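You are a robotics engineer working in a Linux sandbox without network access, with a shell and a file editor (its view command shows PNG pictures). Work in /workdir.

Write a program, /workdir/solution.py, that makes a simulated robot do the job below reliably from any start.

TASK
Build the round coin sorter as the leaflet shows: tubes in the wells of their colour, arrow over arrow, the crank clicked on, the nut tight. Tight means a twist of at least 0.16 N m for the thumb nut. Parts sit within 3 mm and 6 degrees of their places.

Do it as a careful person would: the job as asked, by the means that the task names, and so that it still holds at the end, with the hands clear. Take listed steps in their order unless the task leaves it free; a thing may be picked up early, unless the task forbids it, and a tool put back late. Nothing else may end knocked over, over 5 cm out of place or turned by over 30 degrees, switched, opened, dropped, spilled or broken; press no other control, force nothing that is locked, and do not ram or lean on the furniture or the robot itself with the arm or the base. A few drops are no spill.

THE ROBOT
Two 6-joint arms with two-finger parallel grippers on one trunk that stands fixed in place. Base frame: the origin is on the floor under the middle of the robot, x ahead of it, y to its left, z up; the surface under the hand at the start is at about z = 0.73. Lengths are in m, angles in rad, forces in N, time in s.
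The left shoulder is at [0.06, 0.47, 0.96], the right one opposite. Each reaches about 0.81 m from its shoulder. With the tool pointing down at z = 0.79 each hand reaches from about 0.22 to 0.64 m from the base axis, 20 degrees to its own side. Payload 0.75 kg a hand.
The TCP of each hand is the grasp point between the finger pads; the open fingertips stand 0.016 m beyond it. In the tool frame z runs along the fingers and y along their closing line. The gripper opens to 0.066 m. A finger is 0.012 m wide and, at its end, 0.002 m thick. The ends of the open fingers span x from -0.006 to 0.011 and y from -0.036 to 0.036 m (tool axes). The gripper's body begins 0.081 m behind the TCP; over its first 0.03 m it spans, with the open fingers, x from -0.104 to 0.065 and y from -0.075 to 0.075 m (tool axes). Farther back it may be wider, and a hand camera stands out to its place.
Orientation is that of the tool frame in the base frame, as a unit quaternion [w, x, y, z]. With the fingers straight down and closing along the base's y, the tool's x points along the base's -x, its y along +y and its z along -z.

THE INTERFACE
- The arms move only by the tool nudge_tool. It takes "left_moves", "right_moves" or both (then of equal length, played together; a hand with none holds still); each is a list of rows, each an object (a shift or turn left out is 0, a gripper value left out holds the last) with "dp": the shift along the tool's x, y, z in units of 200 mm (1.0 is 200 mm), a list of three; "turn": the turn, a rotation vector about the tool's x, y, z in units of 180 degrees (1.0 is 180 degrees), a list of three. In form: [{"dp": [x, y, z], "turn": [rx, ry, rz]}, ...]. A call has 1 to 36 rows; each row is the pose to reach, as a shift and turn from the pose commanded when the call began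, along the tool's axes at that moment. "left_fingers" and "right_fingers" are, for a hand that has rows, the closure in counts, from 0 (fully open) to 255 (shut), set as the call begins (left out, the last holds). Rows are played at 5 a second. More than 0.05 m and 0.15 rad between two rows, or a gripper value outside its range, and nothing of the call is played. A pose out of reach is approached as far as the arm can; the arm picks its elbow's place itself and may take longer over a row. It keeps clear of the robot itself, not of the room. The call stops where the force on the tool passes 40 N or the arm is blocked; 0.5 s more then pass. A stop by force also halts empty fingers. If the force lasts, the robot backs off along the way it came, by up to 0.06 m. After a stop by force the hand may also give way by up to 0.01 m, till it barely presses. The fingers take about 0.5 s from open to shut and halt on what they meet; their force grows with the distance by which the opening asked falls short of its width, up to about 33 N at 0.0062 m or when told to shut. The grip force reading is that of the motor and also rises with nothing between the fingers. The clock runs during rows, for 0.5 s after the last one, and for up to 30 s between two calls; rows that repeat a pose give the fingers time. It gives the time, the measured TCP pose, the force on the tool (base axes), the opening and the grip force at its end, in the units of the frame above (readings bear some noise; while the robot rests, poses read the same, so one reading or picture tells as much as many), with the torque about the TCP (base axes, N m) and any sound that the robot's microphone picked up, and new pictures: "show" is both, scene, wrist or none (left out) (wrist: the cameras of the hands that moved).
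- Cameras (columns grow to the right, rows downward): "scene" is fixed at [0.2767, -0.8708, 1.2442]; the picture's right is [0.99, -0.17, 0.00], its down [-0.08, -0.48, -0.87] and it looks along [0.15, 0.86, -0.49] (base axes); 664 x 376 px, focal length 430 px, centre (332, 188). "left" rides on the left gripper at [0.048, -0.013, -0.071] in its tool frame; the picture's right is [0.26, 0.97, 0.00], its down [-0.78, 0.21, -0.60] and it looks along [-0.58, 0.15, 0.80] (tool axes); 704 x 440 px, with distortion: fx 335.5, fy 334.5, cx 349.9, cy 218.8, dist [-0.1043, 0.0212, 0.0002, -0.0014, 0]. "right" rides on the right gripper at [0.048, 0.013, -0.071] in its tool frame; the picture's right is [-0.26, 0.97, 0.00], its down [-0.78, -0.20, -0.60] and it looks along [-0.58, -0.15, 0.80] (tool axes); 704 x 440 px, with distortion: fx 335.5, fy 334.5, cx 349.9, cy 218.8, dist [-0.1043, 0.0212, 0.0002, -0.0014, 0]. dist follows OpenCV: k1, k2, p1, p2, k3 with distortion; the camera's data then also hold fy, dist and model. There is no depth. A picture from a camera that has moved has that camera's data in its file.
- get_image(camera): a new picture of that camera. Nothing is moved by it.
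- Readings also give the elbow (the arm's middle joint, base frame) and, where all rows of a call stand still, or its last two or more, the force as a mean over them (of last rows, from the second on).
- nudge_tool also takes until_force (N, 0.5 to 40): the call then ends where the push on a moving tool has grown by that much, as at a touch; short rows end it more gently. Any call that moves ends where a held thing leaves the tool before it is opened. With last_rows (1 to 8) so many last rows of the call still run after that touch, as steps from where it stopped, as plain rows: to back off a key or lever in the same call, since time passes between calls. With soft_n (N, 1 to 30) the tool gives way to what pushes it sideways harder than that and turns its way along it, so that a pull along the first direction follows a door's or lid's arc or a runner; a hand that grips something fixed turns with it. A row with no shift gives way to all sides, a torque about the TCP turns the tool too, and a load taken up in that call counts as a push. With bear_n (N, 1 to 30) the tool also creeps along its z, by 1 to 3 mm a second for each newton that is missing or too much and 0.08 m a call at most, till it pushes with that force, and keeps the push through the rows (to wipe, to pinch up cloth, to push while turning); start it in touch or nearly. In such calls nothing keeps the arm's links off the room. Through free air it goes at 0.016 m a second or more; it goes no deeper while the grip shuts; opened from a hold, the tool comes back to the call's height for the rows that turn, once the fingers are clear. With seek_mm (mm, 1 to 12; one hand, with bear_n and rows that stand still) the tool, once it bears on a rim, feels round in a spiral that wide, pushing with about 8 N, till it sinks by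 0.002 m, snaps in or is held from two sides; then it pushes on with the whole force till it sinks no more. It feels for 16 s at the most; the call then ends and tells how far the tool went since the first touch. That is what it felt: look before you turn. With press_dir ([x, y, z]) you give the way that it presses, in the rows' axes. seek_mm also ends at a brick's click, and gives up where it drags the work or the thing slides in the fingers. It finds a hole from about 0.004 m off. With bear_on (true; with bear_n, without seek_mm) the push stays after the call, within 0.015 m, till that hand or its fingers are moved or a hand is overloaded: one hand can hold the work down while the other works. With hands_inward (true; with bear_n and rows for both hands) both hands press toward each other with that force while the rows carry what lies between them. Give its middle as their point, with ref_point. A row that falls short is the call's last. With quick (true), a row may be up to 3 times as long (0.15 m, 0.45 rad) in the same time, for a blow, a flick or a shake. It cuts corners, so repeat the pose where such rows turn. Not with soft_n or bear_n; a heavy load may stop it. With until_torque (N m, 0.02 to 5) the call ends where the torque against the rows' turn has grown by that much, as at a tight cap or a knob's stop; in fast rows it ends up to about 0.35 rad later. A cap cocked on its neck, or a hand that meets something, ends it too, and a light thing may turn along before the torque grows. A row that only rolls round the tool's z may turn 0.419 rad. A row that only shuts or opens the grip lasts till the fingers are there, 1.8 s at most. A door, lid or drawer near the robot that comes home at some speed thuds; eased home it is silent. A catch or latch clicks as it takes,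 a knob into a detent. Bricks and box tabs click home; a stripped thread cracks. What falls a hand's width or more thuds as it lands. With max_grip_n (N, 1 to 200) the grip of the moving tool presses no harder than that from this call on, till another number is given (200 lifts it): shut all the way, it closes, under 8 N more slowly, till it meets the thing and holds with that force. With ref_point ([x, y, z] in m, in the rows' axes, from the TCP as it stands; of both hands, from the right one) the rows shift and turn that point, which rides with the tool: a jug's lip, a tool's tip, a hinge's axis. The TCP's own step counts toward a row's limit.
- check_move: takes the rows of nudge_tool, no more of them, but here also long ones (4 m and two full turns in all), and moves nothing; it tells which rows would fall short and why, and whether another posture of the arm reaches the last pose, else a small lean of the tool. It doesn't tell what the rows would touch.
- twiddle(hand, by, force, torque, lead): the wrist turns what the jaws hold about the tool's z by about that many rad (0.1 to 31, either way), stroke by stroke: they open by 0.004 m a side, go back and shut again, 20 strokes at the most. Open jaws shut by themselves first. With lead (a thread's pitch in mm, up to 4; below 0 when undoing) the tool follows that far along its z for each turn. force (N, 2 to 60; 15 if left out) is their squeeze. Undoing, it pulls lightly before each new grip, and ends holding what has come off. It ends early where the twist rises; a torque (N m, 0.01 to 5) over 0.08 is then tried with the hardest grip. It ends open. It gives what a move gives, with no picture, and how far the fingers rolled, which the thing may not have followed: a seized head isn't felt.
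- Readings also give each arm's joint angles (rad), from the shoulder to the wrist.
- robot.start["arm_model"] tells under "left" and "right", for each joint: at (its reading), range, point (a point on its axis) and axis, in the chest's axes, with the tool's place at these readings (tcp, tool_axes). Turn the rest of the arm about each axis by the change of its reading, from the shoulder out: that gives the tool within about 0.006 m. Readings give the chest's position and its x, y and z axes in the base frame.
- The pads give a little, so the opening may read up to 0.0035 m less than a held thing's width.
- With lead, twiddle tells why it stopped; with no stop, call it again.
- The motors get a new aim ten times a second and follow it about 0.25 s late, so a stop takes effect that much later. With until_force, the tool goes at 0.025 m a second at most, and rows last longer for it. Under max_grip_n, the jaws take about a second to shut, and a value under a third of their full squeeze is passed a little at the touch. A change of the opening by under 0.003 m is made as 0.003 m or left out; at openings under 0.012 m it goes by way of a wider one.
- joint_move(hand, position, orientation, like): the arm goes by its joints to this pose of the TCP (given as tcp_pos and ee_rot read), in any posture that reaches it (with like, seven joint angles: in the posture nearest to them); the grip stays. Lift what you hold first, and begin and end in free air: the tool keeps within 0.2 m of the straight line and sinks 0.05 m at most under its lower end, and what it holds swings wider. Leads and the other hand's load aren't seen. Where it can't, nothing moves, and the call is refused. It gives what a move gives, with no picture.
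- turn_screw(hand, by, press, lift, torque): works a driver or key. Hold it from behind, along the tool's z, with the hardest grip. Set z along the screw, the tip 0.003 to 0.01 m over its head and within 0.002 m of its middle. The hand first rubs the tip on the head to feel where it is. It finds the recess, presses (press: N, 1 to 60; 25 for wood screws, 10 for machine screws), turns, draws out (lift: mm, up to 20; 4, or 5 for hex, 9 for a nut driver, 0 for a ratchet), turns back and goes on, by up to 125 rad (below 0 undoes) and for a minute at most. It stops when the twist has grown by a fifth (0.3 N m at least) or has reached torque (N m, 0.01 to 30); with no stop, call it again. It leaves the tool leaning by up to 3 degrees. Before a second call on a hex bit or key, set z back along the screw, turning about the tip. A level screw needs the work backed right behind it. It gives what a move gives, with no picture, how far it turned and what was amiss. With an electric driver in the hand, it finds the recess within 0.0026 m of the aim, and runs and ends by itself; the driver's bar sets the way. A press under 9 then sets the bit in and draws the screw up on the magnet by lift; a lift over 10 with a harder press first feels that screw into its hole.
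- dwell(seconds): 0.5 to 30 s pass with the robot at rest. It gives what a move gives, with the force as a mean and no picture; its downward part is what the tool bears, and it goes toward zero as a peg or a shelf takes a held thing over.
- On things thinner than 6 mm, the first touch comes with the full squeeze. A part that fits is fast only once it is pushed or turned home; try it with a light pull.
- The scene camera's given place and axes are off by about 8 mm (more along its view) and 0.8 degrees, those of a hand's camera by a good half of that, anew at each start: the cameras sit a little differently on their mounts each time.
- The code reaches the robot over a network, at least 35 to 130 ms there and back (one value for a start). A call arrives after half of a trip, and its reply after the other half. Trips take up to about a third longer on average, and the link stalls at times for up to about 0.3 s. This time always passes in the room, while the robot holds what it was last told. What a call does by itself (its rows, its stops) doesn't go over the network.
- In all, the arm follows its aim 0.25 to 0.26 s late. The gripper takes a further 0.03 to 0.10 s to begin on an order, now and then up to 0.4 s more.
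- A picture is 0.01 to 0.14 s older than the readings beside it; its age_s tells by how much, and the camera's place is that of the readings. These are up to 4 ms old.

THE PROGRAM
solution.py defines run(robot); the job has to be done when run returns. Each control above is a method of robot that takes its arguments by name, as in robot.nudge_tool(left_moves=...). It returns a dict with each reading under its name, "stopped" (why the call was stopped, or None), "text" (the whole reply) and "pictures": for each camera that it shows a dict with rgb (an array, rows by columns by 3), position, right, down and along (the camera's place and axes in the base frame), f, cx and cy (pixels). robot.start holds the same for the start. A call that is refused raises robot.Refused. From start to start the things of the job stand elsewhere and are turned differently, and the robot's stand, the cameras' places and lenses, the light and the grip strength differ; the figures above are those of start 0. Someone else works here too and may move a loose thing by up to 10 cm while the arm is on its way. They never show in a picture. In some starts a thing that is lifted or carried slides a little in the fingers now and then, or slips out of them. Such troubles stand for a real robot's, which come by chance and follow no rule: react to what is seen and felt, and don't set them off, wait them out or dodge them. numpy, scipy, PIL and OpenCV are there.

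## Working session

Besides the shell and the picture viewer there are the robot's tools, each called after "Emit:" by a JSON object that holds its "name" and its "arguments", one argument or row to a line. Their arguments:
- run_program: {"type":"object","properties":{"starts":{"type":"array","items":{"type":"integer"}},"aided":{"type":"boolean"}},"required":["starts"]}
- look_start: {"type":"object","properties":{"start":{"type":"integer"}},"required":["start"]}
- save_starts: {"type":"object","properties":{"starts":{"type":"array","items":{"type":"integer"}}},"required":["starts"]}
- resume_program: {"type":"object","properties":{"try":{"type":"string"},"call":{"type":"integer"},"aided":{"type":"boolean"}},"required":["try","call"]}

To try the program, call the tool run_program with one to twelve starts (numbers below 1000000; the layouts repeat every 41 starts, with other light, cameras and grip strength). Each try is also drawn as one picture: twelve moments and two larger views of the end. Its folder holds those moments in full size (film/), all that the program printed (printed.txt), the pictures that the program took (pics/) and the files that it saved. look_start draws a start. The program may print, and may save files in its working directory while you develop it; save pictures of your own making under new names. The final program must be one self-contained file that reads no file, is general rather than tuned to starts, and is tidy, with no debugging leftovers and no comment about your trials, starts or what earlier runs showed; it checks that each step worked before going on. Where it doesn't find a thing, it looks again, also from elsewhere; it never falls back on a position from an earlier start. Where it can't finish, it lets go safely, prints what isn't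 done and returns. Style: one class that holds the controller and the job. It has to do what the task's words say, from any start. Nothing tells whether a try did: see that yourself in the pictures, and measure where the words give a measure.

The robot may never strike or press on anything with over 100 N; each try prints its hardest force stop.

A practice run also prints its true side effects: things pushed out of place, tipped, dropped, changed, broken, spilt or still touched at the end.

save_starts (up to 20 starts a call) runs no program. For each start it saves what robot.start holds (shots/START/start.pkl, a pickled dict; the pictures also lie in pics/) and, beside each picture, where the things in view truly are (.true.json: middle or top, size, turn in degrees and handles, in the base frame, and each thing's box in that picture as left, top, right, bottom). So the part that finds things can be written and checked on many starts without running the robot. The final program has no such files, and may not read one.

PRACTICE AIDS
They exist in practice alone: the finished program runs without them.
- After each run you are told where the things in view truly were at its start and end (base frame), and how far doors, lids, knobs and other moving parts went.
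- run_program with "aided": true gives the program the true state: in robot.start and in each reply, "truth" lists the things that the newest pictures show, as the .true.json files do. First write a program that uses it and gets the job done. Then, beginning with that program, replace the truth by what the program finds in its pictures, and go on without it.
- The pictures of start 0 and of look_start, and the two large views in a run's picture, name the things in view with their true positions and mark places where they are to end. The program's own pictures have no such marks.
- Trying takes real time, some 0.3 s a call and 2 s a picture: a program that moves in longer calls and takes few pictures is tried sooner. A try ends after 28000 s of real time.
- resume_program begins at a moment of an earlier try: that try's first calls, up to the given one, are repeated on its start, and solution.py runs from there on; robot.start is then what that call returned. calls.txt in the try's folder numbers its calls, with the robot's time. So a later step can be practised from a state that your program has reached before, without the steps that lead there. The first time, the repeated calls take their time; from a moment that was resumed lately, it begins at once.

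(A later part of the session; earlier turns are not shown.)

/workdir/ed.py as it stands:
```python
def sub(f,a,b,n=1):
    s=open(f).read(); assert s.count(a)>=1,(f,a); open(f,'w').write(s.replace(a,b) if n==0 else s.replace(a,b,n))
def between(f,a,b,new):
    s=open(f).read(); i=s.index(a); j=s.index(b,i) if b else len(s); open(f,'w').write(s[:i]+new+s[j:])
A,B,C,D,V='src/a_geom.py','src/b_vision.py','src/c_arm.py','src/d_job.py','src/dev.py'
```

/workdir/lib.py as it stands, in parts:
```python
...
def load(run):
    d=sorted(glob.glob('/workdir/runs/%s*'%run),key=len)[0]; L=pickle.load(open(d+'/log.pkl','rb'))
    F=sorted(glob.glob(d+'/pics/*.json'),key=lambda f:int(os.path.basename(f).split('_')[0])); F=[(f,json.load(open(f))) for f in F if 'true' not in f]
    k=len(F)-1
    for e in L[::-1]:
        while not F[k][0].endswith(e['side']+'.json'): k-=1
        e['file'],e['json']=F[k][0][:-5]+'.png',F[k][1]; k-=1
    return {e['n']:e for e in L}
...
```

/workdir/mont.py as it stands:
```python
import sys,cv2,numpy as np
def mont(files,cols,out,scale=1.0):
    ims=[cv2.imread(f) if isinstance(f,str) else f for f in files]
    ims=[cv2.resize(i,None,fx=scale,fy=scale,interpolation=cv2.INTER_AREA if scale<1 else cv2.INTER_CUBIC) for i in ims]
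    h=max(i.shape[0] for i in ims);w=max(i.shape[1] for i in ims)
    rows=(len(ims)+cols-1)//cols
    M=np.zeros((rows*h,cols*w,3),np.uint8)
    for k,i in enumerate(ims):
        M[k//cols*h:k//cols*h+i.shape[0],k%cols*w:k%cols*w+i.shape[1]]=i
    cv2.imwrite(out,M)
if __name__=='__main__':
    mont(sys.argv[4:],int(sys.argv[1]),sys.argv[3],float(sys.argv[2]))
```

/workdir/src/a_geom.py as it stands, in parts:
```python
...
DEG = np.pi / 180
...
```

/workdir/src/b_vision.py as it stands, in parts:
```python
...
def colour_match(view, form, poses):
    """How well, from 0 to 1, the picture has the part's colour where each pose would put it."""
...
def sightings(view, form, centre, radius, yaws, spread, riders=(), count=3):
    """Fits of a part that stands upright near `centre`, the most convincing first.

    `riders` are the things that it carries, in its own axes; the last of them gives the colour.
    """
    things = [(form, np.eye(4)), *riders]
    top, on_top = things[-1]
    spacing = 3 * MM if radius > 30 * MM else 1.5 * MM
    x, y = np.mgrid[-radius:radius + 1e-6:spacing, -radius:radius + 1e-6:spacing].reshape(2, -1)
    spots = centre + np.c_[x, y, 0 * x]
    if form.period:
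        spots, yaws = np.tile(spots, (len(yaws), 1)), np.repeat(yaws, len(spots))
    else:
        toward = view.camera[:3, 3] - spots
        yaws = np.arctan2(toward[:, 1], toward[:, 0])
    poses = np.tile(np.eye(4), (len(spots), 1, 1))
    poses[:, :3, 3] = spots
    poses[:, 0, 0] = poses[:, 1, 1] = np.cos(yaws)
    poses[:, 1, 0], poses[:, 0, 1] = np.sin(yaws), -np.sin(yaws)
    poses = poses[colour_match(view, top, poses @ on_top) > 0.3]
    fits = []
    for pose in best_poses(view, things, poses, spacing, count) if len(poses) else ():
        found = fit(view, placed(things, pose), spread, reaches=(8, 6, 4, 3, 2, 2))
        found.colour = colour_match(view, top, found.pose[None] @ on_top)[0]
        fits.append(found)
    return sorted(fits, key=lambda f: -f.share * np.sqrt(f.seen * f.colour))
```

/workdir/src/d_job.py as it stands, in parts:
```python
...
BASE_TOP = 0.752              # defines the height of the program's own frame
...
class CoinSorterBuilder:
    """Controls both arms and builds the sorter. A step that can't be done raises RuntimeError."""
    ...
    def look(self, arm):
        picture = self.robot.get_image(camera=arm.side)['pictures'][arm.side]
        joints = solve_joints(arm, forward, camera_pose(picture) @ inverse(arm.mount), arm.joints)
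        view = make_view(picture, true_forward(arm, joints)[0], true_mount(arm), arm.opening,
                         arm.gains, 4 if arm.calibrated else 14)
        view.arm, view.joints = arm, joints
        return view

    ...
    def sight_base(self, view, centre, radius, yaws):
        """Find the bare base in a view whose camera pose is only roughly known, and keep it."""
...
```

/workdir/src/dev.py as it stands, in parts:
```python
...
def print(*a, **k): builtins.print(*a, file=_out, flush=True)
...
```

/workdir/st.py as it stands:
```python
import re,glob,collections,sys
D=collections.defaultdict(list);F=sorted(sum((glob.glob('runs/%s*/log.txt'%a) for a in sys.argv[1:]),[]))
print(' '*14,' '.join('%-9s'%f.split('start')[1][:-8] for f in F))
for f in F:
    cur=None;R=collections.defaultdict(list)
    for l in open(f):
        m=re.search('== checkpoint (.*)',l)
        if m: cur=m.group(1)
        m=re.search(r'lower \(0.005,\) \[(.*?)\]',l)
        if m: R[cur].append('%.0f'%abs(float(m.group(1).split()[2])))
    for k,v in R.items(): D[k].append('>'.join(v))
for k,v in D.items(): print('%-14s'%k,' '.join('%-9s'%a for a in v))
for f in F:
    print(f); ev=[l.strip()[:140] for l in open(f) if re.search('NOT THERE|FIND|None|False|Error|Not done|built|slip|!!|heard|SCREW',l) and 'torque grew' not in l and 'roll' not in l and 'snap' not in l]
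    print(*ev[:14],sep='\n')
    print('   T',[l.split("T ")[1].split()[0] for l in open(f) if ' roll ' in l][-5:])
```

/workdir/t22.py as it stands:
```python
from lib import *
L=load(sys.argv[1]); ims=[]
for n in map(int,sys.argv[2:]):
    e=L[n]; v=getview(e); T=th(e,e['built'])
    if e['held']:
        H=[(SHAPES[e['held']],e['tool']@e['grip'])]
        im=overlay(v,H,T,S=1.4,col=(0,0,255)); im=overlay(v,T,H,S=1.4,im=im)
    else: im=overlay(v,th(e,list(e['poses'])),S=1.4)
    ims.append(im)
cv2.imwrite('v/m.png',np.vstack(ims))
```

Emit:
{"name": "run_program", "arguments": {
  "starts": [41,42,43,44,45,46,47,48]
}}

```text
start 41: the program ran to its end; ended at 955 s after 540 calls; force stops 0; side effects: none; picture: runs/031_start41/film.png
truly, at the start (base frame, m): round coin sorter base middle [0.474, -0.06, 0.741], turned -90.0 degrees; five pence tube middle [0.4, 0.278, 0.771], turned -90.0 degrees; one penny tube middle [0.32, 0.344, 0.771], turned -90.0 degrees; twenty pence tube middle [0.4, 0.146, 0.771], turned -90.0 degrees; one pound tube middle [0.32, 0.212, 0.771], turned -90.0 degrees; ten pence tube middle [0.4, 0.344, 0.771], turned -90.0 degrees; two pence tube middle [0.32, 0.278, 0.771], turned -90.0 degrees; fifty pence tube middle [0.32, 0.146, 0.771], turned -90.0 degrees; two pound tube middle [0.4, 0.212, 0.771], turned -90.0 degrees; pillar middle [0.505, 0.2, 0.78], turned -90.0 degrees; pillar middle [0.57, 0.2, 0.78], turned -90.0 degrees; pillar middle [0.505, 0.14, 0.78], turned -90.0 degrees; pillar middle [0.57, 0.14, 0.78], turned -90.0 degrees; gauge plate middle [0.508, -0.288, 0.766], turned -90.0 degrees; hopper ring middle [0.334, -0.39, 0.746], turned -90.0 degrees; coin wheel middle [0.54,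 0.307, 0.747], turned -90.0 degrees
truly, at the end (base frame, m): round coin sorter base middle [0.349, -0.003, 0.741], turned -92.0 degrees; five pence tube middle [0.302, -0.021, 0.773], turned -96.0 degrees; one penny tube middle [0.33, -0.05, 0.773], turned -92.0 degrees; twenty pence tube middle [0.369, -0.051, 0.773], turned -93.0 degrees; one pound tube middle [0.398, -0.024, 0.773], turned -92.0 degrees; ten pence tube middle [0.4, 0.015, 0.773], turned -91.0 degrees; two pence tube middle [0.373, 0.045, 0.773], turned -93.0 degrees; fifty pence tube middle [0.333, 0.046, 0.773], turned -93.0 degrees; two pound tube middle [0.304, 0.019, 0.773], turned -94.0 degrees; pillar middle [0.411, -0.068, 0.784], turned -86.0 degrees; pillar middle [0.287, -0.063, 0.784], turned -60.0 degrees; pillar middle [0.416, 0.057, 0.784], turned -105.0 degrees; pillar middle [0.292, 0.062, 0.784], turned -75.0 degrees; gauge plate middle [0.344, -0.002, 0.848], turned -93.0 degrees; hopper ring middle [0.352, -0.003, 0.832], turned -93.0 degrees; coin wheel middle [0.353, -0.002, 0.833], turned -90.0 degrees
real 1110 s built 19

start 42: the program did not end by itself; ended at 33 s after 16 calls; force stops 0; side effects: none; picture: runs/031_start42/film.png
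truly, at the start (base frame, m): round coin sorter base middle [0.519, -0.094, 0.741], turned -89.0 degrees; five pence tube middle [0.45, 0.278, 0.771], turned -90.0 degrees; one penny tube middle [0.37, 0.344, 0.771], turned -90.0 degrees; twenty pence tube middle [0.45, 0.146, 0.771], turned -90.0 degrees; one pound tube middle [0.37, 0.212, 0.771], turned -90.0 degrees; ten pence tube middle [0.45, 0.344, 0.771], turned -90.0 degrees; two pence tube middle [0.37, 0.278, 0.771], turned -90.0 degrees; fifty pence tube middle [0.37, 0.146, 0.771], turned -90.0 degrees; two pound tube middle [0.45, 0.212, 0.771], turned -90.0 degrees; pillar middle [0.555, 0.2, 0.78], turned -90.0 degrees; pillar middle [0.62, 0.2, 0.78], turned -90.0 degrees; pillar middle [0.555, 0.14, 0.78], turned -90.0 degrees; pillar middle [0.62, 0.14, 0.78], turned -90.0 degrees; gauge plate middle [0.561, -0.322, 0.766], turned -89.0 degrees; hopper ring middle [0.39, -0.428, 0.746], turned -89.0 degrees; coin wheel middle [0.59, 0.307, 0.747], turned -90.0 degrees
truly, at the end (base frame, m): round coin sorter base middle [0.519, -0.094, 0.741], turned -89.0 degrees; five pence tube middle [0.45, 0.278, 0.771], turned -90.0 degrees; one penny tube middle [0.37, 0.344, 0.771], turned -90.0 degrees; twenty pence tube middle [0.45, 0.146, 0.771], turned -90.0 degrees; one pound tube middle [0.37, 0.212, 0.771], turned -90.0 degrees; ten pence tube middle [0.45, 0.344, 0.771], turned -90.0 degrees; two pence tube middle [0.37, 0.278, 0.771], turned -90.0 degrees; fifty pence tube middle [0.37, 0.146, 0.771], turned -90.0 degrees; pillar middle [0.62, 0.2, 0.78], turned -90.0 degrees; pillar middle [0.555, 0.14, 0.78], turned -90.0 degrees; pillar middle [0.62, 0.14, 0.78], turned -90.0 degrees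; gauge plate middle [0.561, -0.322, 0.766], turned -89.0 degrees; hopper ring middle [0.39, -0.428, 0.746], turned -89.0 degrees; coin wheel middle [0.59, 0.307, 0.747], turned -90.0 degrees; collar middle [0.352, -0.287, 0.739], turned -89.0 degrees; crank middle [0.432, -0.291, 0.754], turned -89.0 degrees

start 43: the program ran to its end; ended at 1154 s after 682 calls; force stops 0; side effects: none; picture: runs/031_start43/film.png
truly, at the start (base frame, m): round coin sorter base middle [0.465, 0.065, 0.741], turned -93.0 degrees; five pence tube middle [0.4, 0.428, 0.771], turned -90.0 degrees; one penny tube middle [0.32, 0.494, 0.771], turned -90.0 degrees; twenty pence tube middle [0.4, 0.296, 0.771], turned -90.0 degrees; one pound tube middle [0.32, 0.362, 0.771], turned -90.0 degrees; ten pence tube middle [0.4, 0.494, 0.771], turned -90.0 degrees; two pence tube middle [0.32, 0.428, 0.771], turned -90.0 degrees; fifty pence tube middle [0.32, 0.296, 0.771], turned -90.0 degrees; two pound tube middle [0.4, 0.362, 0.771], turned -90.0 degrees; pillar middle [0.505, 0.35, 0.78], turned -90.0 degrees; pillar middle [0.57, 0.35, 0.78], turned -90.0 degrees; pillar middle [0.505, 0.29, 0.78], turned -90.0 degrees; pillar middle [0.57, 0.29, 0.78], turned -90.0 degrees; gauge plate middle [0.51, -0.177, 0.766], turned -89.0 degrees; hopper ring middle [0.339, -0.283, 0.746], turned -89.0 degrees; coin wheel middle [0.54, 0.457, 0.747], turned -90.0 degrees
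truly, at the end (base frame, m): round coin sorter base middle [0.358, 0.024, 0.741], turned -91.0 degrees; five pence tube middle [0.312, 0.006, 0.773], turned -91.0 degrees; twenty pence tube middle [0.38, -0.024, 0.773], turned -97.0 degrees; one pound tube middle [0.408, 0.003, 0.773], turned -91.0 degrees; ten pence tube middle [0.408, 0.043, 0.773], turned -96.0 degrees; two pence tube middle [0.381, 0.072, 0.773], turned -78.0 degrees; fifty pence tube middle [0.341, 0.072, 0.773], turned -91.0 degrees; two pound tube middle [0.313, 0.045, 0.773], turned -90.0 degrees; pillar middle [0.422, -0.039, 0.784], turned -56.0 degrees; pillar middle [0.298, -0.037, 0.784], turned -101.0 degrees; pillar middle [0.424, 0.085, 0.784], turned -100.0 degrees; pillar middle [0.299, 0.087, 0.784], turned -102.0 degrees; gauge plate middle [0.352, 0.025, 0.848], turned -91.0 degrees; hopper ring middle [0.361, 0.024, 0.832], turned -90.0 degrees; coin wheel middle [0.36, 0.024, 0.833], turned -86.0 degrees; collar middle [0.361, 0.025, 0.859], turned 126.0 degrees
real 1329 s built 19

start 44: the program ran to its end; ended at 813 s after 479 calls; force stops 0; side effects: none; picture: runs/031_start44/film.png
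truly, at the start (base frame, m): round coin sorter base middle [0.465, 0.035, 0.741], turned -91.0 degrees; five pence tube middle [0.4, 0.378, 0.771], turned -90.0 degrees; one penny tube middle [0.32, 0.444, 0.771], turned -90.0 degrees; twenty pence tube middle [0.4, 0.246, 0.771], turned -90.0 degrees; one pound tube middle [0.32, 0.312, 0.771], turned -90.0 degrees; ten pence tube middle [0.4, 0.444, 0.771], turned -90.0 degrees; two pence tube middle [0.32, 0.378, 0.771], turned -90.0 degrees; fifty pence tube middle [0.32, 0.246, 0.771], turned -90.0 degrees; two pound tube middle [0.4, 0.312, 0.771], turned -90.0 degrees; pillar middle [0.505, 0.3, 0.78], turned -90.0 degrees; pillar middle [0.57, 0.3, 0.78], turned -90.0 degrees; pillar middle [0.505, 0.24, 0.78], turned -90.0 degrees; pillar middle [0.57, 0.24, 0.78], turned -90.0 degrees; gauge plate middle [0.519, -0.22, 0.766], turned -88.0 degrees; hopper ring middle [0.349, -0.327, 0.746], turned -88.0 degrees; coin wheel middle [0.54, 0.407, 0.747], turned -90.0 degrees
truly, at the end (base frame, m): round coin sorter base middle [0.362, 0.016, 0.741], turned -89.0 degrees; five pence tube middle [0.317, -0.005, 0.773], turned -88.0 degrees; one penny tube middle [0.346, -0.033, 0.773], turned -90.0 degrees; twenty pence tube middle [0.385, -0.031, 0.773], turned -90.0 degrees; one pound tube middle [0.413, -0.003, 0.773], turned -86.0 degrees; ten pence tube middle [0.413, 0.036, 0.773], turned -90.0 degrees; two pence tube middle [0.384, 0.064, 0.773], turned -89.0 degrees; fifty pence tube middle [0.344, 0.063, 0.773], turned -89.0 degrees; two pound tube middle [0.317, 0.035, 0.773], turned -87.0 degrees; pillar middle [0.428, -0.045, 0.784], turned -91.0 degrees; pillar middle [0.304, -0.048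, 0.784], turned -90.0 degrees; pillar middle [0.425, 0.079, 0.784], turned -90.0 degrees; pillar middle [0.301, 0.076, 0.784], turned -90.0 degrees; gauge plate middle [0.356, 0.015, 0.848], turned -89.0 degrees; hopper ring middle [0.365, 0.016, 0.832], turned -89.0 degrees; coin wheel middle [0.365, 0.015, 0.833], turned -89.0 degrees
FAILED RuntimeError('the crank could not be put in')
real 768 s built 16

start 45: the program ran to its end; ended at 1052 s after 566 calls; force stops 0; side effects: none; picture: runs/031_start45/film.png
truly, at the start (base frame, m): round coin sorter base middle [0.436, 0.07, 0.741], turned -76.0 degrees; five pence tube middle [0.4, 0.428, 0.771], turned -90.0 degrees; one penny tube middle [0.32, 0.494, 0.771], turned -90.0 degrees; twenty pence tube middle [0.4, 0.296, 0.771], turned -90.0 degrees; one pound tube middle [0.32, 0.362, 0.771], turned -90.0 degrees; ten pence tube middle [0.4, 0.494, 0.771], turned -90.0 degrees; two pence tube middle [0.32, 0.428, 0.771], turned -90.0 degrees; fifty pence tube middle [0.32, 0.296, 0.771], turned -90.0 degrees; two pound tube middle [0.4, 0.362, 0.771], turned -90.0 degrees; pillar middle [0.505, 0.35, 0.78], turned -90.0 degrees; pillar middle [0.57, 0.35, 0.78], turned -90.0 degrees; pillar middle [0.505, 0.29, 0.78], turned -90.0 degrees; pillar middle [0.57, 0.29, 0.78], turned -90.0 degrees; gauge plate middle [0.525, -0.206, 0.766], turned -92.0 degrees; hopper ring middle [0.347, -0.301, 0.746], turned -92.0 degrees; coin wheel middle [0.54, 0.457, 0.747], turned -90.0 degrees
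truly, at the end (base frame, m): round coin sorter base middle [0.357, 0.009, 0.741], turned -92.0 degrees; five pence tube middle [0.311, -0.009, 0.773], turned -92.0 degrees; one penny tube middle [0.338, -0.039, 0.773], turned -80.0 degrees; twenty pence tube middle [0.378, -0.039, 0.773], turned -92.0 degrees; one pound tube middle [0.407, -0.013, 0.773], turned -91.0 degrees; ten pence tube middle [0.408, 0.027, 0.773], turned -94.0 degrees; two pence tube middle [0.381, 0.057, 0.773], turned -78.0 degrees; fifty pence tube middle [0.341, 0.057, 0.773], turned -92.0 degrees; two pound tube middle [0.312, 0.03, 0.773], turned -91.0 degrees; pillar middle [0.42, -0.055, 0.784], turned -80.0 degrees; pillar middle [0.295, -0.051, 0.784], turned -127.0 degrees; pillar middle [0.424, 0.069, 0.784], turned -79.0 degrees; pillar middle [0.3, 0.073, 0.784], turned -77.0 degrees; gauge plate middle [0.352, 0.009, 0.848], turned -92.0 degrees; hopper ring middle [0.36, 0.008, 0.832], turned -92.0 degrees; coin wheel middle [0.36, 0.008, 0.833], turned -86.0 degrees
real 1174 s built 19

start 46: the program ran to its end; ended at 964 s after 553 calls; force stops 0; side effects: none; picture: runs/031_start46/film.png
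truly, at the start (base frame, m): round coin sorter base middle [0.486, -0.034, 0.741], turned -75.0 degrees; five pence tube middle [0.45, 0.328, 0.771], turned -90.0 degrees; one penny tube middle [0.37, 0.394, 0.771], turned -90.0 degrees; twenty pence tube middle [0.45, 0.196, 0.771], turned -90.0 degrees; one pound tube middle [0.37, 0.262, 0.771], turned -90.0 degrees; ten pence tube middle [0.45, 0.394, 0.771], turned -90.0 degrees; two pence tube middle [0.37, 0.328, 0.771], turned -90.0 degrees; fifty pence tube middle [0.37, 0.196, 0.771], turned -90.0 degrees; two pound tube middle [0.45, 0.262, 0.771], turned -90.0 degrees; pillar middle [0.555, 0.25, 0.78], turned -90.0 degrees; pillar middle [0.62, 0.25, 0.78], turned -90.0 degrees; pillar middle [0.555, 0.19, 0.78], turned -90.0 degrees; pillar middle [0.62, 0.19, 0.78], turned -90.0 degrees; gauge plate middle [0.563, -0.262, 0.766], turned -88.0 degrees; hopper ring middle [0.392, -0.369, 0.746], turned -88.0 degrees; coin wheel middle [0.59, 0.357, 0.747], turned -90.0 degrees
truly, at the end (base frame, m): round coin sorter base middle [0.415, 0.028, 0.741], turned -95.0 degrees; five pence tube middle [0.368, 0.011, 0.773], turned -93.0 degrees; one penny tube middle [0.394, -0.019, 0.773], turned -94.0 degrees; twenty pence tube middle [0.434, -0.022, 0.773], turned -94.0 degrees; one pound tube middle [0.463, 0.004, 0.773], turned -93.0 degrees; ten pence tube middle [0.467, 0.043, 0.773], turned -94.0 degrees; two pence tube middle [0.441, 0.074, 0.773], turned -94.0 degrees; fifty pence tube middle [0.401, 0.077, 0.773], turned -94.0 degrees; two pound tube middle [0.372, 0.051, 0.773], turned -93.0 degrees; pillar middle [0.475, -0.039, 0.784], turned -81.0 degrees; pillar middle [0.35, -0.029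, 0.784], turned -83.0 degrees; pillar middle [0.485, 0.084, 0.784], turned -77.0 degrees; pillar middle [0.36, 0.095, 0.784], turned -84.0 degrees; gauge plate middle [0.41, 0.028, 0.848], turned -94.0 degrees; hopper ring middle [0.418, 0.027, 0.832], turned -94.0 degrees; coin wheel middle [0.418, 0.027, 0.833], turned -97.0 degrees
real 1073 s built 19

start 47: the program ran to its end; ended at 1000 s after 554 calls; force stops 0; side effects: none; picture: runs/031_start47/film.png
truly, at the start (base frame, m): round coin sorter base middle [0.452, 0.014, 0.741], turned -95.0 degrees; five pence tube middle [0.4, 0.378, 0.771], turned -90.0 degrees; one penny tube middle [0.32, 0.444, 0.771], turned -90.0 degrees; twenty pence tube middle [0.4, 0.246, 0.771], turned -90.0 degrees; one pound tube middle [0.32, 0.312, 0.771], turned -90.0 degrees; ten pence tube middle [0.4, 0.444, 0.771], turned -90.0 degrees; two pence tube middle [0.32, 0.378, 0.771], turned -90.0 degrees; fifty pence tube middle [0.32, 0.246, 0.771], turned -90.0 degrees; two pound tube middle [0.4, 0.312, 0.771], turned -90.0 degrees; pillar middle [0.505, 0.3, 0.78], turned -90.0 degrees; pillar middle [0.57, 0.3, 0.78], turned -90.0 degrees; pillar middle [0.505, 0.24, 0.78], turned -90.0 degrees; pillar middle [0.57, 0.24, 0.78], turned -90.0 degrees; gauge plate middle [0.521, -0.23, 0.766], turned -93.0 degrees; hopper ring middle [0.342, -0.322, 0.746], turned -93.0 degrees; coin wheel middle [0.54, 0.407, 0.747], turned -90.0 degrees
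truly, at the end (base frame, m): round coin sorter base middle [0.357, 0.013, 0.741], turned -91.0 degrees; five pence tube middle [0.311, -0.006, 0.773], turned -90.0 degrees; one penny tube middle [0.339, -0.035, 0.773], turned -91.0 degrees; twenty pence tube middle [0.379, -0.035, 0.773], turned -91.0 degrees; one pound tube middle [0.407, -0.008, 0.773], turned -92.0 degrees; ten pence tube middle [0.408, 0.033, 0.773], turned -91.0 degrees; two pence tube middle [0.38, 0.061, 0.773], turned -90.0 degrees; fifty pence tube middle [0.34, 0.061, 0.773], turned -90.0 degrees; two pound tube middle [0.312, 0.034, 0.773], turned -88.0 degrees; pillar middle [0.421, -0.05, 0.784], turned -101.0 degrees; pillar middle [0.296, -0.048, 0.784], turned -102.0 degrees; pillar middle [0.422, 0.074, 0.784], turned -104.0 degrees; pillar middle [0.299, 0.076, 0.784], turned -82.0 degrees; gauge plate middle [0.351, 0.014, 0.848], turned -91.0 degrees; hopper ring middle [0.359, 0.013, 0.832], turned -91.0 degrees; coin wheel middle [0.36, 0.014, 0.833], turned -91.0 degrees
real 1110 s built 19

start 48: the program ran to its end; ended at 1043 s after 585 calls; force stops 0; side effects: none; picture: runs/031_start48/film.png
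truly, at the start (base frame, m): round coin sorter base middle [0.468, -0.034, 0.741], turned -87.0 degrees; five pence tube middle [0.4, 0.328, 0.771], turned -90.0 degrees; one penny tube middle [0.32, 0.394, 0.771], turned -90.0 degrees; twenty pence tube middle [0.4, 0.196, 0.771], turned -90.0 degrees; one pound tube middle [0.32, 0.262, 0.771], turned -90.0 degrees; ten pence tube middle [0.4, 0.394, 0.771], turned -90.0 degrees; two pence tube middle [0.32, 0.328, 0.771], turned -90.0 degrees; fifty pence tube middle [0.32, 0.196, 0.771], turned -90.0 degrees; two pound tube middle [0.4, 0.262, 0.771], turned -90.0 degrees; pillar middle [0.505, 0.25, 0.78], turned -90.0 degrees; pillar middle [0.57, 0.25, 0.78], turned -90.0 degrees; pillar middle [0.505, 0.19, 0.78], turned -90.0 degrees; pillar middle [0.57, 0.19, 0.78], turned -90.0 degrees; gauge plate middle [0.524, -0.249, 0.766], turned -92.0 degrees; hopper ring middle [0.348, -0.346, 0.746], turned -92.0 degrees; coin wheel middle [0.54, 0.357, 0.747], turned -90.0 degrees
truly, at the end (base frame, m): round coin sorter base middle [0.367, 0.012, 0.741], turned -93.0 degrees; five pence tube middle [0.32, -0.005, 0.773], turned -93.0 degrees; one penny tube middle [0.346, -0.034, 0.773], turned -92.0 degrees; twenty pence tube middle [0.386, -0.037, 0.773], turned -95.0 degrees; one pound tube middle [0.416, -0.011, 0.773], turned -90.0 degrees; ten pence tube middle [0.418, 0.029, 0.773], turned -93.0 degrees; two pence tube middle [0.391, 0.059, 0.773], turned -94.0 degrees; fifty pence tube middle [0.352, 0.061, 0.773], turned -94.0 degrees; two pound tube middle [0.322, 0.035, 0.773], turned -92.0 degrees; pillar middle [0.427, -0.054, 0.784], turned -103.0 degrees; pillar middle [0.303, -0.047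, 0.784], turned -82.0 degrees; pillar middle [0.435, 0.07, 0.784], turned -104.0 degrees; pillar middle [0.311, 0.078, 0.784], turned -105.0 degrees; gauge plate middle [0.361, 0.012, 0.848], turned -93.0 degrees; hopper ring middle [0.369, 0.012, 0.832], turned -93.0 degrees; coin wheel middle [0.369, 0.012, 0.833], turned -99.0 degrees
real 1123 s built 19
```

```bash
cd /workdir; python3 st.py 031; ls runs/031_start42; cat runs/031_start42/printed.txt | tail; cat runs/031_start42/log.txt | cut -c1-200; tail -3 runs/031_start42/calls.txt
```

```text
               41        42        43        44        45        46        47        48       
purple tube    0         1         1         1         1         1         0        
green tube     1         1         0         0         0         0         1        
orange tube    0         1         0         1         1         1         0        
blue tube      1         1         0         0         0         0         1        
yellow tube    0         1         1         0         1         0         1        
teal tube      0         1         0         1         0         0         1        
red tube       0         12>12>12>1 1         11>0      0         0         0        
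white tube     0         1         0         0         1         1         0        
first pillar   1         1         13>1      0         0         1         1        
second pillar  1         1         1         1         0         1         1        
third pillar   1         0         0         0         0         0         1        
fourth pillar  1         1         1         0         1         0         0        
gauge plate    1         3         1         1         1         1         2        
hopper ring    1         0         1         1         1         0         1        
coin wheel     0         1         43>0      0         0         0         0        
crank          1         27>1      1         1         1         1        
collar         0         1         0         1         0         1        
thumb nut      1         0         1         0         1         0        
runs/031_start41/log.txt
[48 103]   FIND sorter 6.4 [352.1  -1.4 752. ] y-2.9 l0.0 n645 s0.94 d[-5.   4.6  0. ] r[-0.   0.   4.8]
[537 947]   SCREW True
The coin sorter is built and its nut is tight.
   T ['0.06', '0.09', '0.21', '0.26', '0.31']
runs/031_start42/log.txt

   T []
runs/031_start43/log.txt
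[43 85]   grasp base False 25.9 14.0
[47 90]   FIND sorter 0.5 [468.9  68.5 751.8] y-2.8 l0.0 n616 s0.24 d[ 2.6 -1.4  0. ] r[ 0.1 -0.   0.9]
[68 123]   FIND sorter 17.0 [361.3  26.7 752.2] y-0.8 l0.0 n584 s0.27 d[0.8 0.7 2.7] r[0.1 0.1 0.9]
[679 1142]   SCREW True
The coin sorter is built and its nut is tight.
   T ['0.21', '0.05', '0.02', '0.26', '0.31']
runs/031_start44/log.txt
[53 107]   FIND sorter 7.1 [360.4  14.5 752.4] y0.8 l0.0 n620 s0.22 d[-0.6  2.1  3.5] r[0.1 0.1 1.4]
[460 778]   spot crank None
[464 786]   spot crank None
[468 793]   spot crank None
[472 800]   spot crank None
[476 807]   spot crank None
raise RuntimeError(f'the {name} could not be put in')
RuntimeError: the crank could not be put in
Not done: the crank could not be put in. Parts not in place: crank, collar, thumb nut.
   T []
runs/031_start45/log.txt
[57 114]   FIND sorter 15.8 [361.9  11.1 751.7] y-1.7 l0.0 n645 s0.21 d[ 0.1 -0.2 -1.8] r[-0.1 -0.1 -1.3]
[563 1044]   SCREW True
The coin sorter is built and its nut is tight.
   T ['0.07', '0.03', '0.06', '0.28', '0.31']
runs/031_start46/log.txt
[50 110]   FIND sorter 17.2 [413.6  29.6 751.7] y-4.1 l0.0 n643 s0.22 d[ 1.5 -0.6 -0.3] r[ 0.  -0.  -0.4]
[550 956]   SCREW True
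The coin sorter is built and its nut is tight.
   T ['0.08', '0.27', '0.23', '0.33', '0.34']
runs/031_start47/log.txt
[52 110]   FIND sorter 19.3 [365.2  15.4 752.3] y-0.4 l0.0 n645 s0.97 d[ 0.6 -7.9  0.3] r[-0.   0.   0.2]
[551 992]   SCREW True
The coin sorter is built and its nut is tight.
   T ['0.05', '0.09', '0.12', '0.34', '0.33']
runs/031_start48/log.txt
[55 113]   FIND sorter 8.3 [367.5  13.6 752. ] y-3.5 l0.0 n643 s0.18 d[ 1.1 -1.6 -0.1] r[ 0.  -0.1 -0.1]
[582 1031]   SCREW True
The coin sorter is built and its nut is tight.
   T ['0.07', '0.05', '0.21', '0.3', '0.37']
calls.txt
film
film.png
log.txt
pics
printed.txt
solution.py
start.pkl
[5 8]   base right [528.8 -98.  757.1] y-0.2 l1.9
[7 13]   base right [521.6 -86.2 752.4] y-0.7 l0.4
[9 17]   base right [517.4 -85.6 754.4] y1.6 l0.1
[11 21]   base right [516.9 -85.9 752. ] y1.5 l0.3
[13 25]   base right [516. -86. 752.] y1.8 l0.0
[13 25] cal right misfit 2.0 {0} [ 0.  -0.4 -0.5  2.3  0.9 -2.3] [ 2.7  1.7 -1. ] [ 0.2 -0.1 -0. ] [-11.8   8.   -4.6  -0.6] [-0.   0.  -4.7] gains [ 90. 101. 108.] [516.2 -86.2 752. ] y1.8 l0.0
14 29.1 s nudge_tool
15 33.2 s nudge_tool
16 33.3 s get_image
```

```bash
cd /workdir && ls -la --time-style=full-iso runs/031_start42 runs/031_start42/pics | cut -c30-; ls -la --time-style=full-iso runs/031_start41 | cut -c30- | tail -5; free -m; cat runs/031_start42/printed.txt
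```

```text
4096 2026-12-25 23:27:18.412426013 +0000 .
4096 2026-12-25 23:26:31.912424052 +0000 ..
 316 1970-01-01 00:00:00.000000000 +0000 calls.txt
4096 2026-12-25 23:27:18.272426007 +0000 film
6724 1970-01-01 00:00:00.000000000 +0000 film.png
 445 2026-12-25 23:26:57.808425144 +0000 log.txt
4096 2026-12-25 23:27:03.739285601 +0000 pics
   0 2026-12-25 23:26:30.924424010 +0000 printed.txt
7730 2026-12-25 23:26:30.389373427 +0000 solution.py
2460 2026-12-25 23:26:31.383707708 +0000 start.pkl



96 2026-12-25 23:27:03.739285601 +0000 .
96 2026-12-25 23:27:18.412426013 +0000 ..
72 1970-01-01 00:00:00.000000000 +0000 000_left.json
03 1970-01-01 00:00:00.000000000 +0000 000_left.png
80 1970-01-01 00:00:00.000000000 +0000 000_right.json
69 1970-01-01 00:00:00.000000000 +0000 000_right.png
99 1970-01-01 00:00:00.000000000 +0000 000_scene.json
61 1970-01-01 00:00:00.000000000 +0000 000_scene.png
77 1970-01-01 00:00:00.000000000 +0000 006_right.json
39 1970-01-01 00:00:00.000000000 +0000 006_right.png
79 1970-01-01 00:00:00.000000000 +0000 008_right.json
59 1970-01-01 00:00:00.000000000 +0000 008_right.png
77 1970-01-01 00:00:00.000000000 +0000 011_right.json
27 1970-01-01 00:00:00.000000000 +0000 011_right.png
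78 1970-01-01 00:00:00.000000000 +0000 013_right.json
88 1970-01-01 00:00:00.000000000 +0000 013_right.png
78 1970-01-01 00:00:00.000000000 +0000 016_right.json
57 1970-01-01 00:00:00.000000000 +0000 016_right.png
79 1970-01-01 00:00:00.000000000 +0000 020_left.json
02 1970-01-01 00:00:00.000000000 +0000 020_left.png
9967 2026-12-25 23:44:25.580469337 +0000 log.txt
2288 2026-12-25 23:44:22.956352866 +0000 pics
  21 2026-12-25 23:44:25.580469337 +0000 printed.txt
7730 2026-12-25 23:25:54.311620892 +0000 solution.py
2456 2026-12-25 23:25:55.220194162 +0000 start.pkl
               total        used        free      shared  buff/cache   available
Mem:            3984         342        3618          13         248        3641
Swap:              0           0           0
```

```bash
cd /workdir && cat > t24.py <<'E'
from lib import *
import resource
exec(compile(open('/workdir/src/d_job.py').read(),'d','exec'))
start=pickle.load(open('runs/031_start42/start.pkl','rb'))
f=sorted(glob.glob('runs/031_start42/pics/*left.json'))[-1]; print(f)
j=json.load(open(f)); j['rgb']=cv2.imread(f[:-5]+'.png')[:,:,::-1]
class R:
    pass
r=R(); r.start=start; r.get_image=lambda camera:{'pictures':{'left':j}}
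b=CoinSorterBuilder(r); arm=b.arms[1]
t=time.time(); v=b.look(arm); print(time.time()-t, v.joints)
p=b.sight_base(v,np.array([.5162,-.0862,BASE_TOP]),0.15,np.arange(-30,31,5)*DEG); print(p,time.time()-t,resource.getrusage(0).ru_maxrss/1e3)
E
timeout 300 python3 t24.py
```

```text
runs/031_start42/pics/020_left.json
0.009576082229614258 [ 0.93  0.81  0.76 -0.01  1.35 -0.05]
[[ 1.    0.01 -0.01  0.52]
 [-0.01  1.    0.01 -0.1 ]
 [ 0.01 -0.01  1.    0.76]
 [ 0.    0.    0.    1.  ]] 3.346855878829956 1148.28
```

```bash
cd /workdir && python3 - <<'E'
from ed import *
sub(B,'''    poses = poses[colour_match(view, top, poses @ on_top) > 0.3]
''','''    poses = np.concatenate([chunk[colour_match(view, top, chunk @ on_top) > 0.3]
                            for chunk in np.array_split(poses, len(poses) // 4000 + 1)])
''')
E
python3 t24.py | tail -1; sed -n '/checkpoint crank/,$p' runs/031_start44/log.txt | cut -c1-150 | head -12; grep "spot crank" runs/031_start44/log.txt | head -1; python3 t22.py 031_start44 460 462
```

```text
 [ 0.    0.    0.    1.  ]] 2.04913592338562 178.984
[455 766] == checkpoint crank
[455 766]   plan crank right yaw 50 tilt 4 stretch 0.434 0.565
[458 775]   sorter n634 s0.75 d[-0.9 -0.5 -0.7] r[0.4 0.2 0.2] 
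[458 775]   plan crank right yaw 70 tilt 0 stretch 0.448 0.579
[460 778]   spot crank None 
[462 782]   spot crank [ 385.5 -164.6  734.8] y1.5 l0.0 
[462 782]   plan crank right yaw 70 tilt 0 stretch 0.448 0.579
[464 786]   spot crank None 
[466 789]   spot crank [ 385.4 -164.6  735. ] y1.7 l0.0 
[466 789]   plan crank right yaw 70 tilt 0 stretch 0.448 0.579
[468 793]   spot crank None 
[470 796]   spot crank [ 385.5 -164.6  735. ] y1.4 l0.0 
[31 67]   spot crank [ 385.5 -164.1  734.1] y1.4 l0.0 
```

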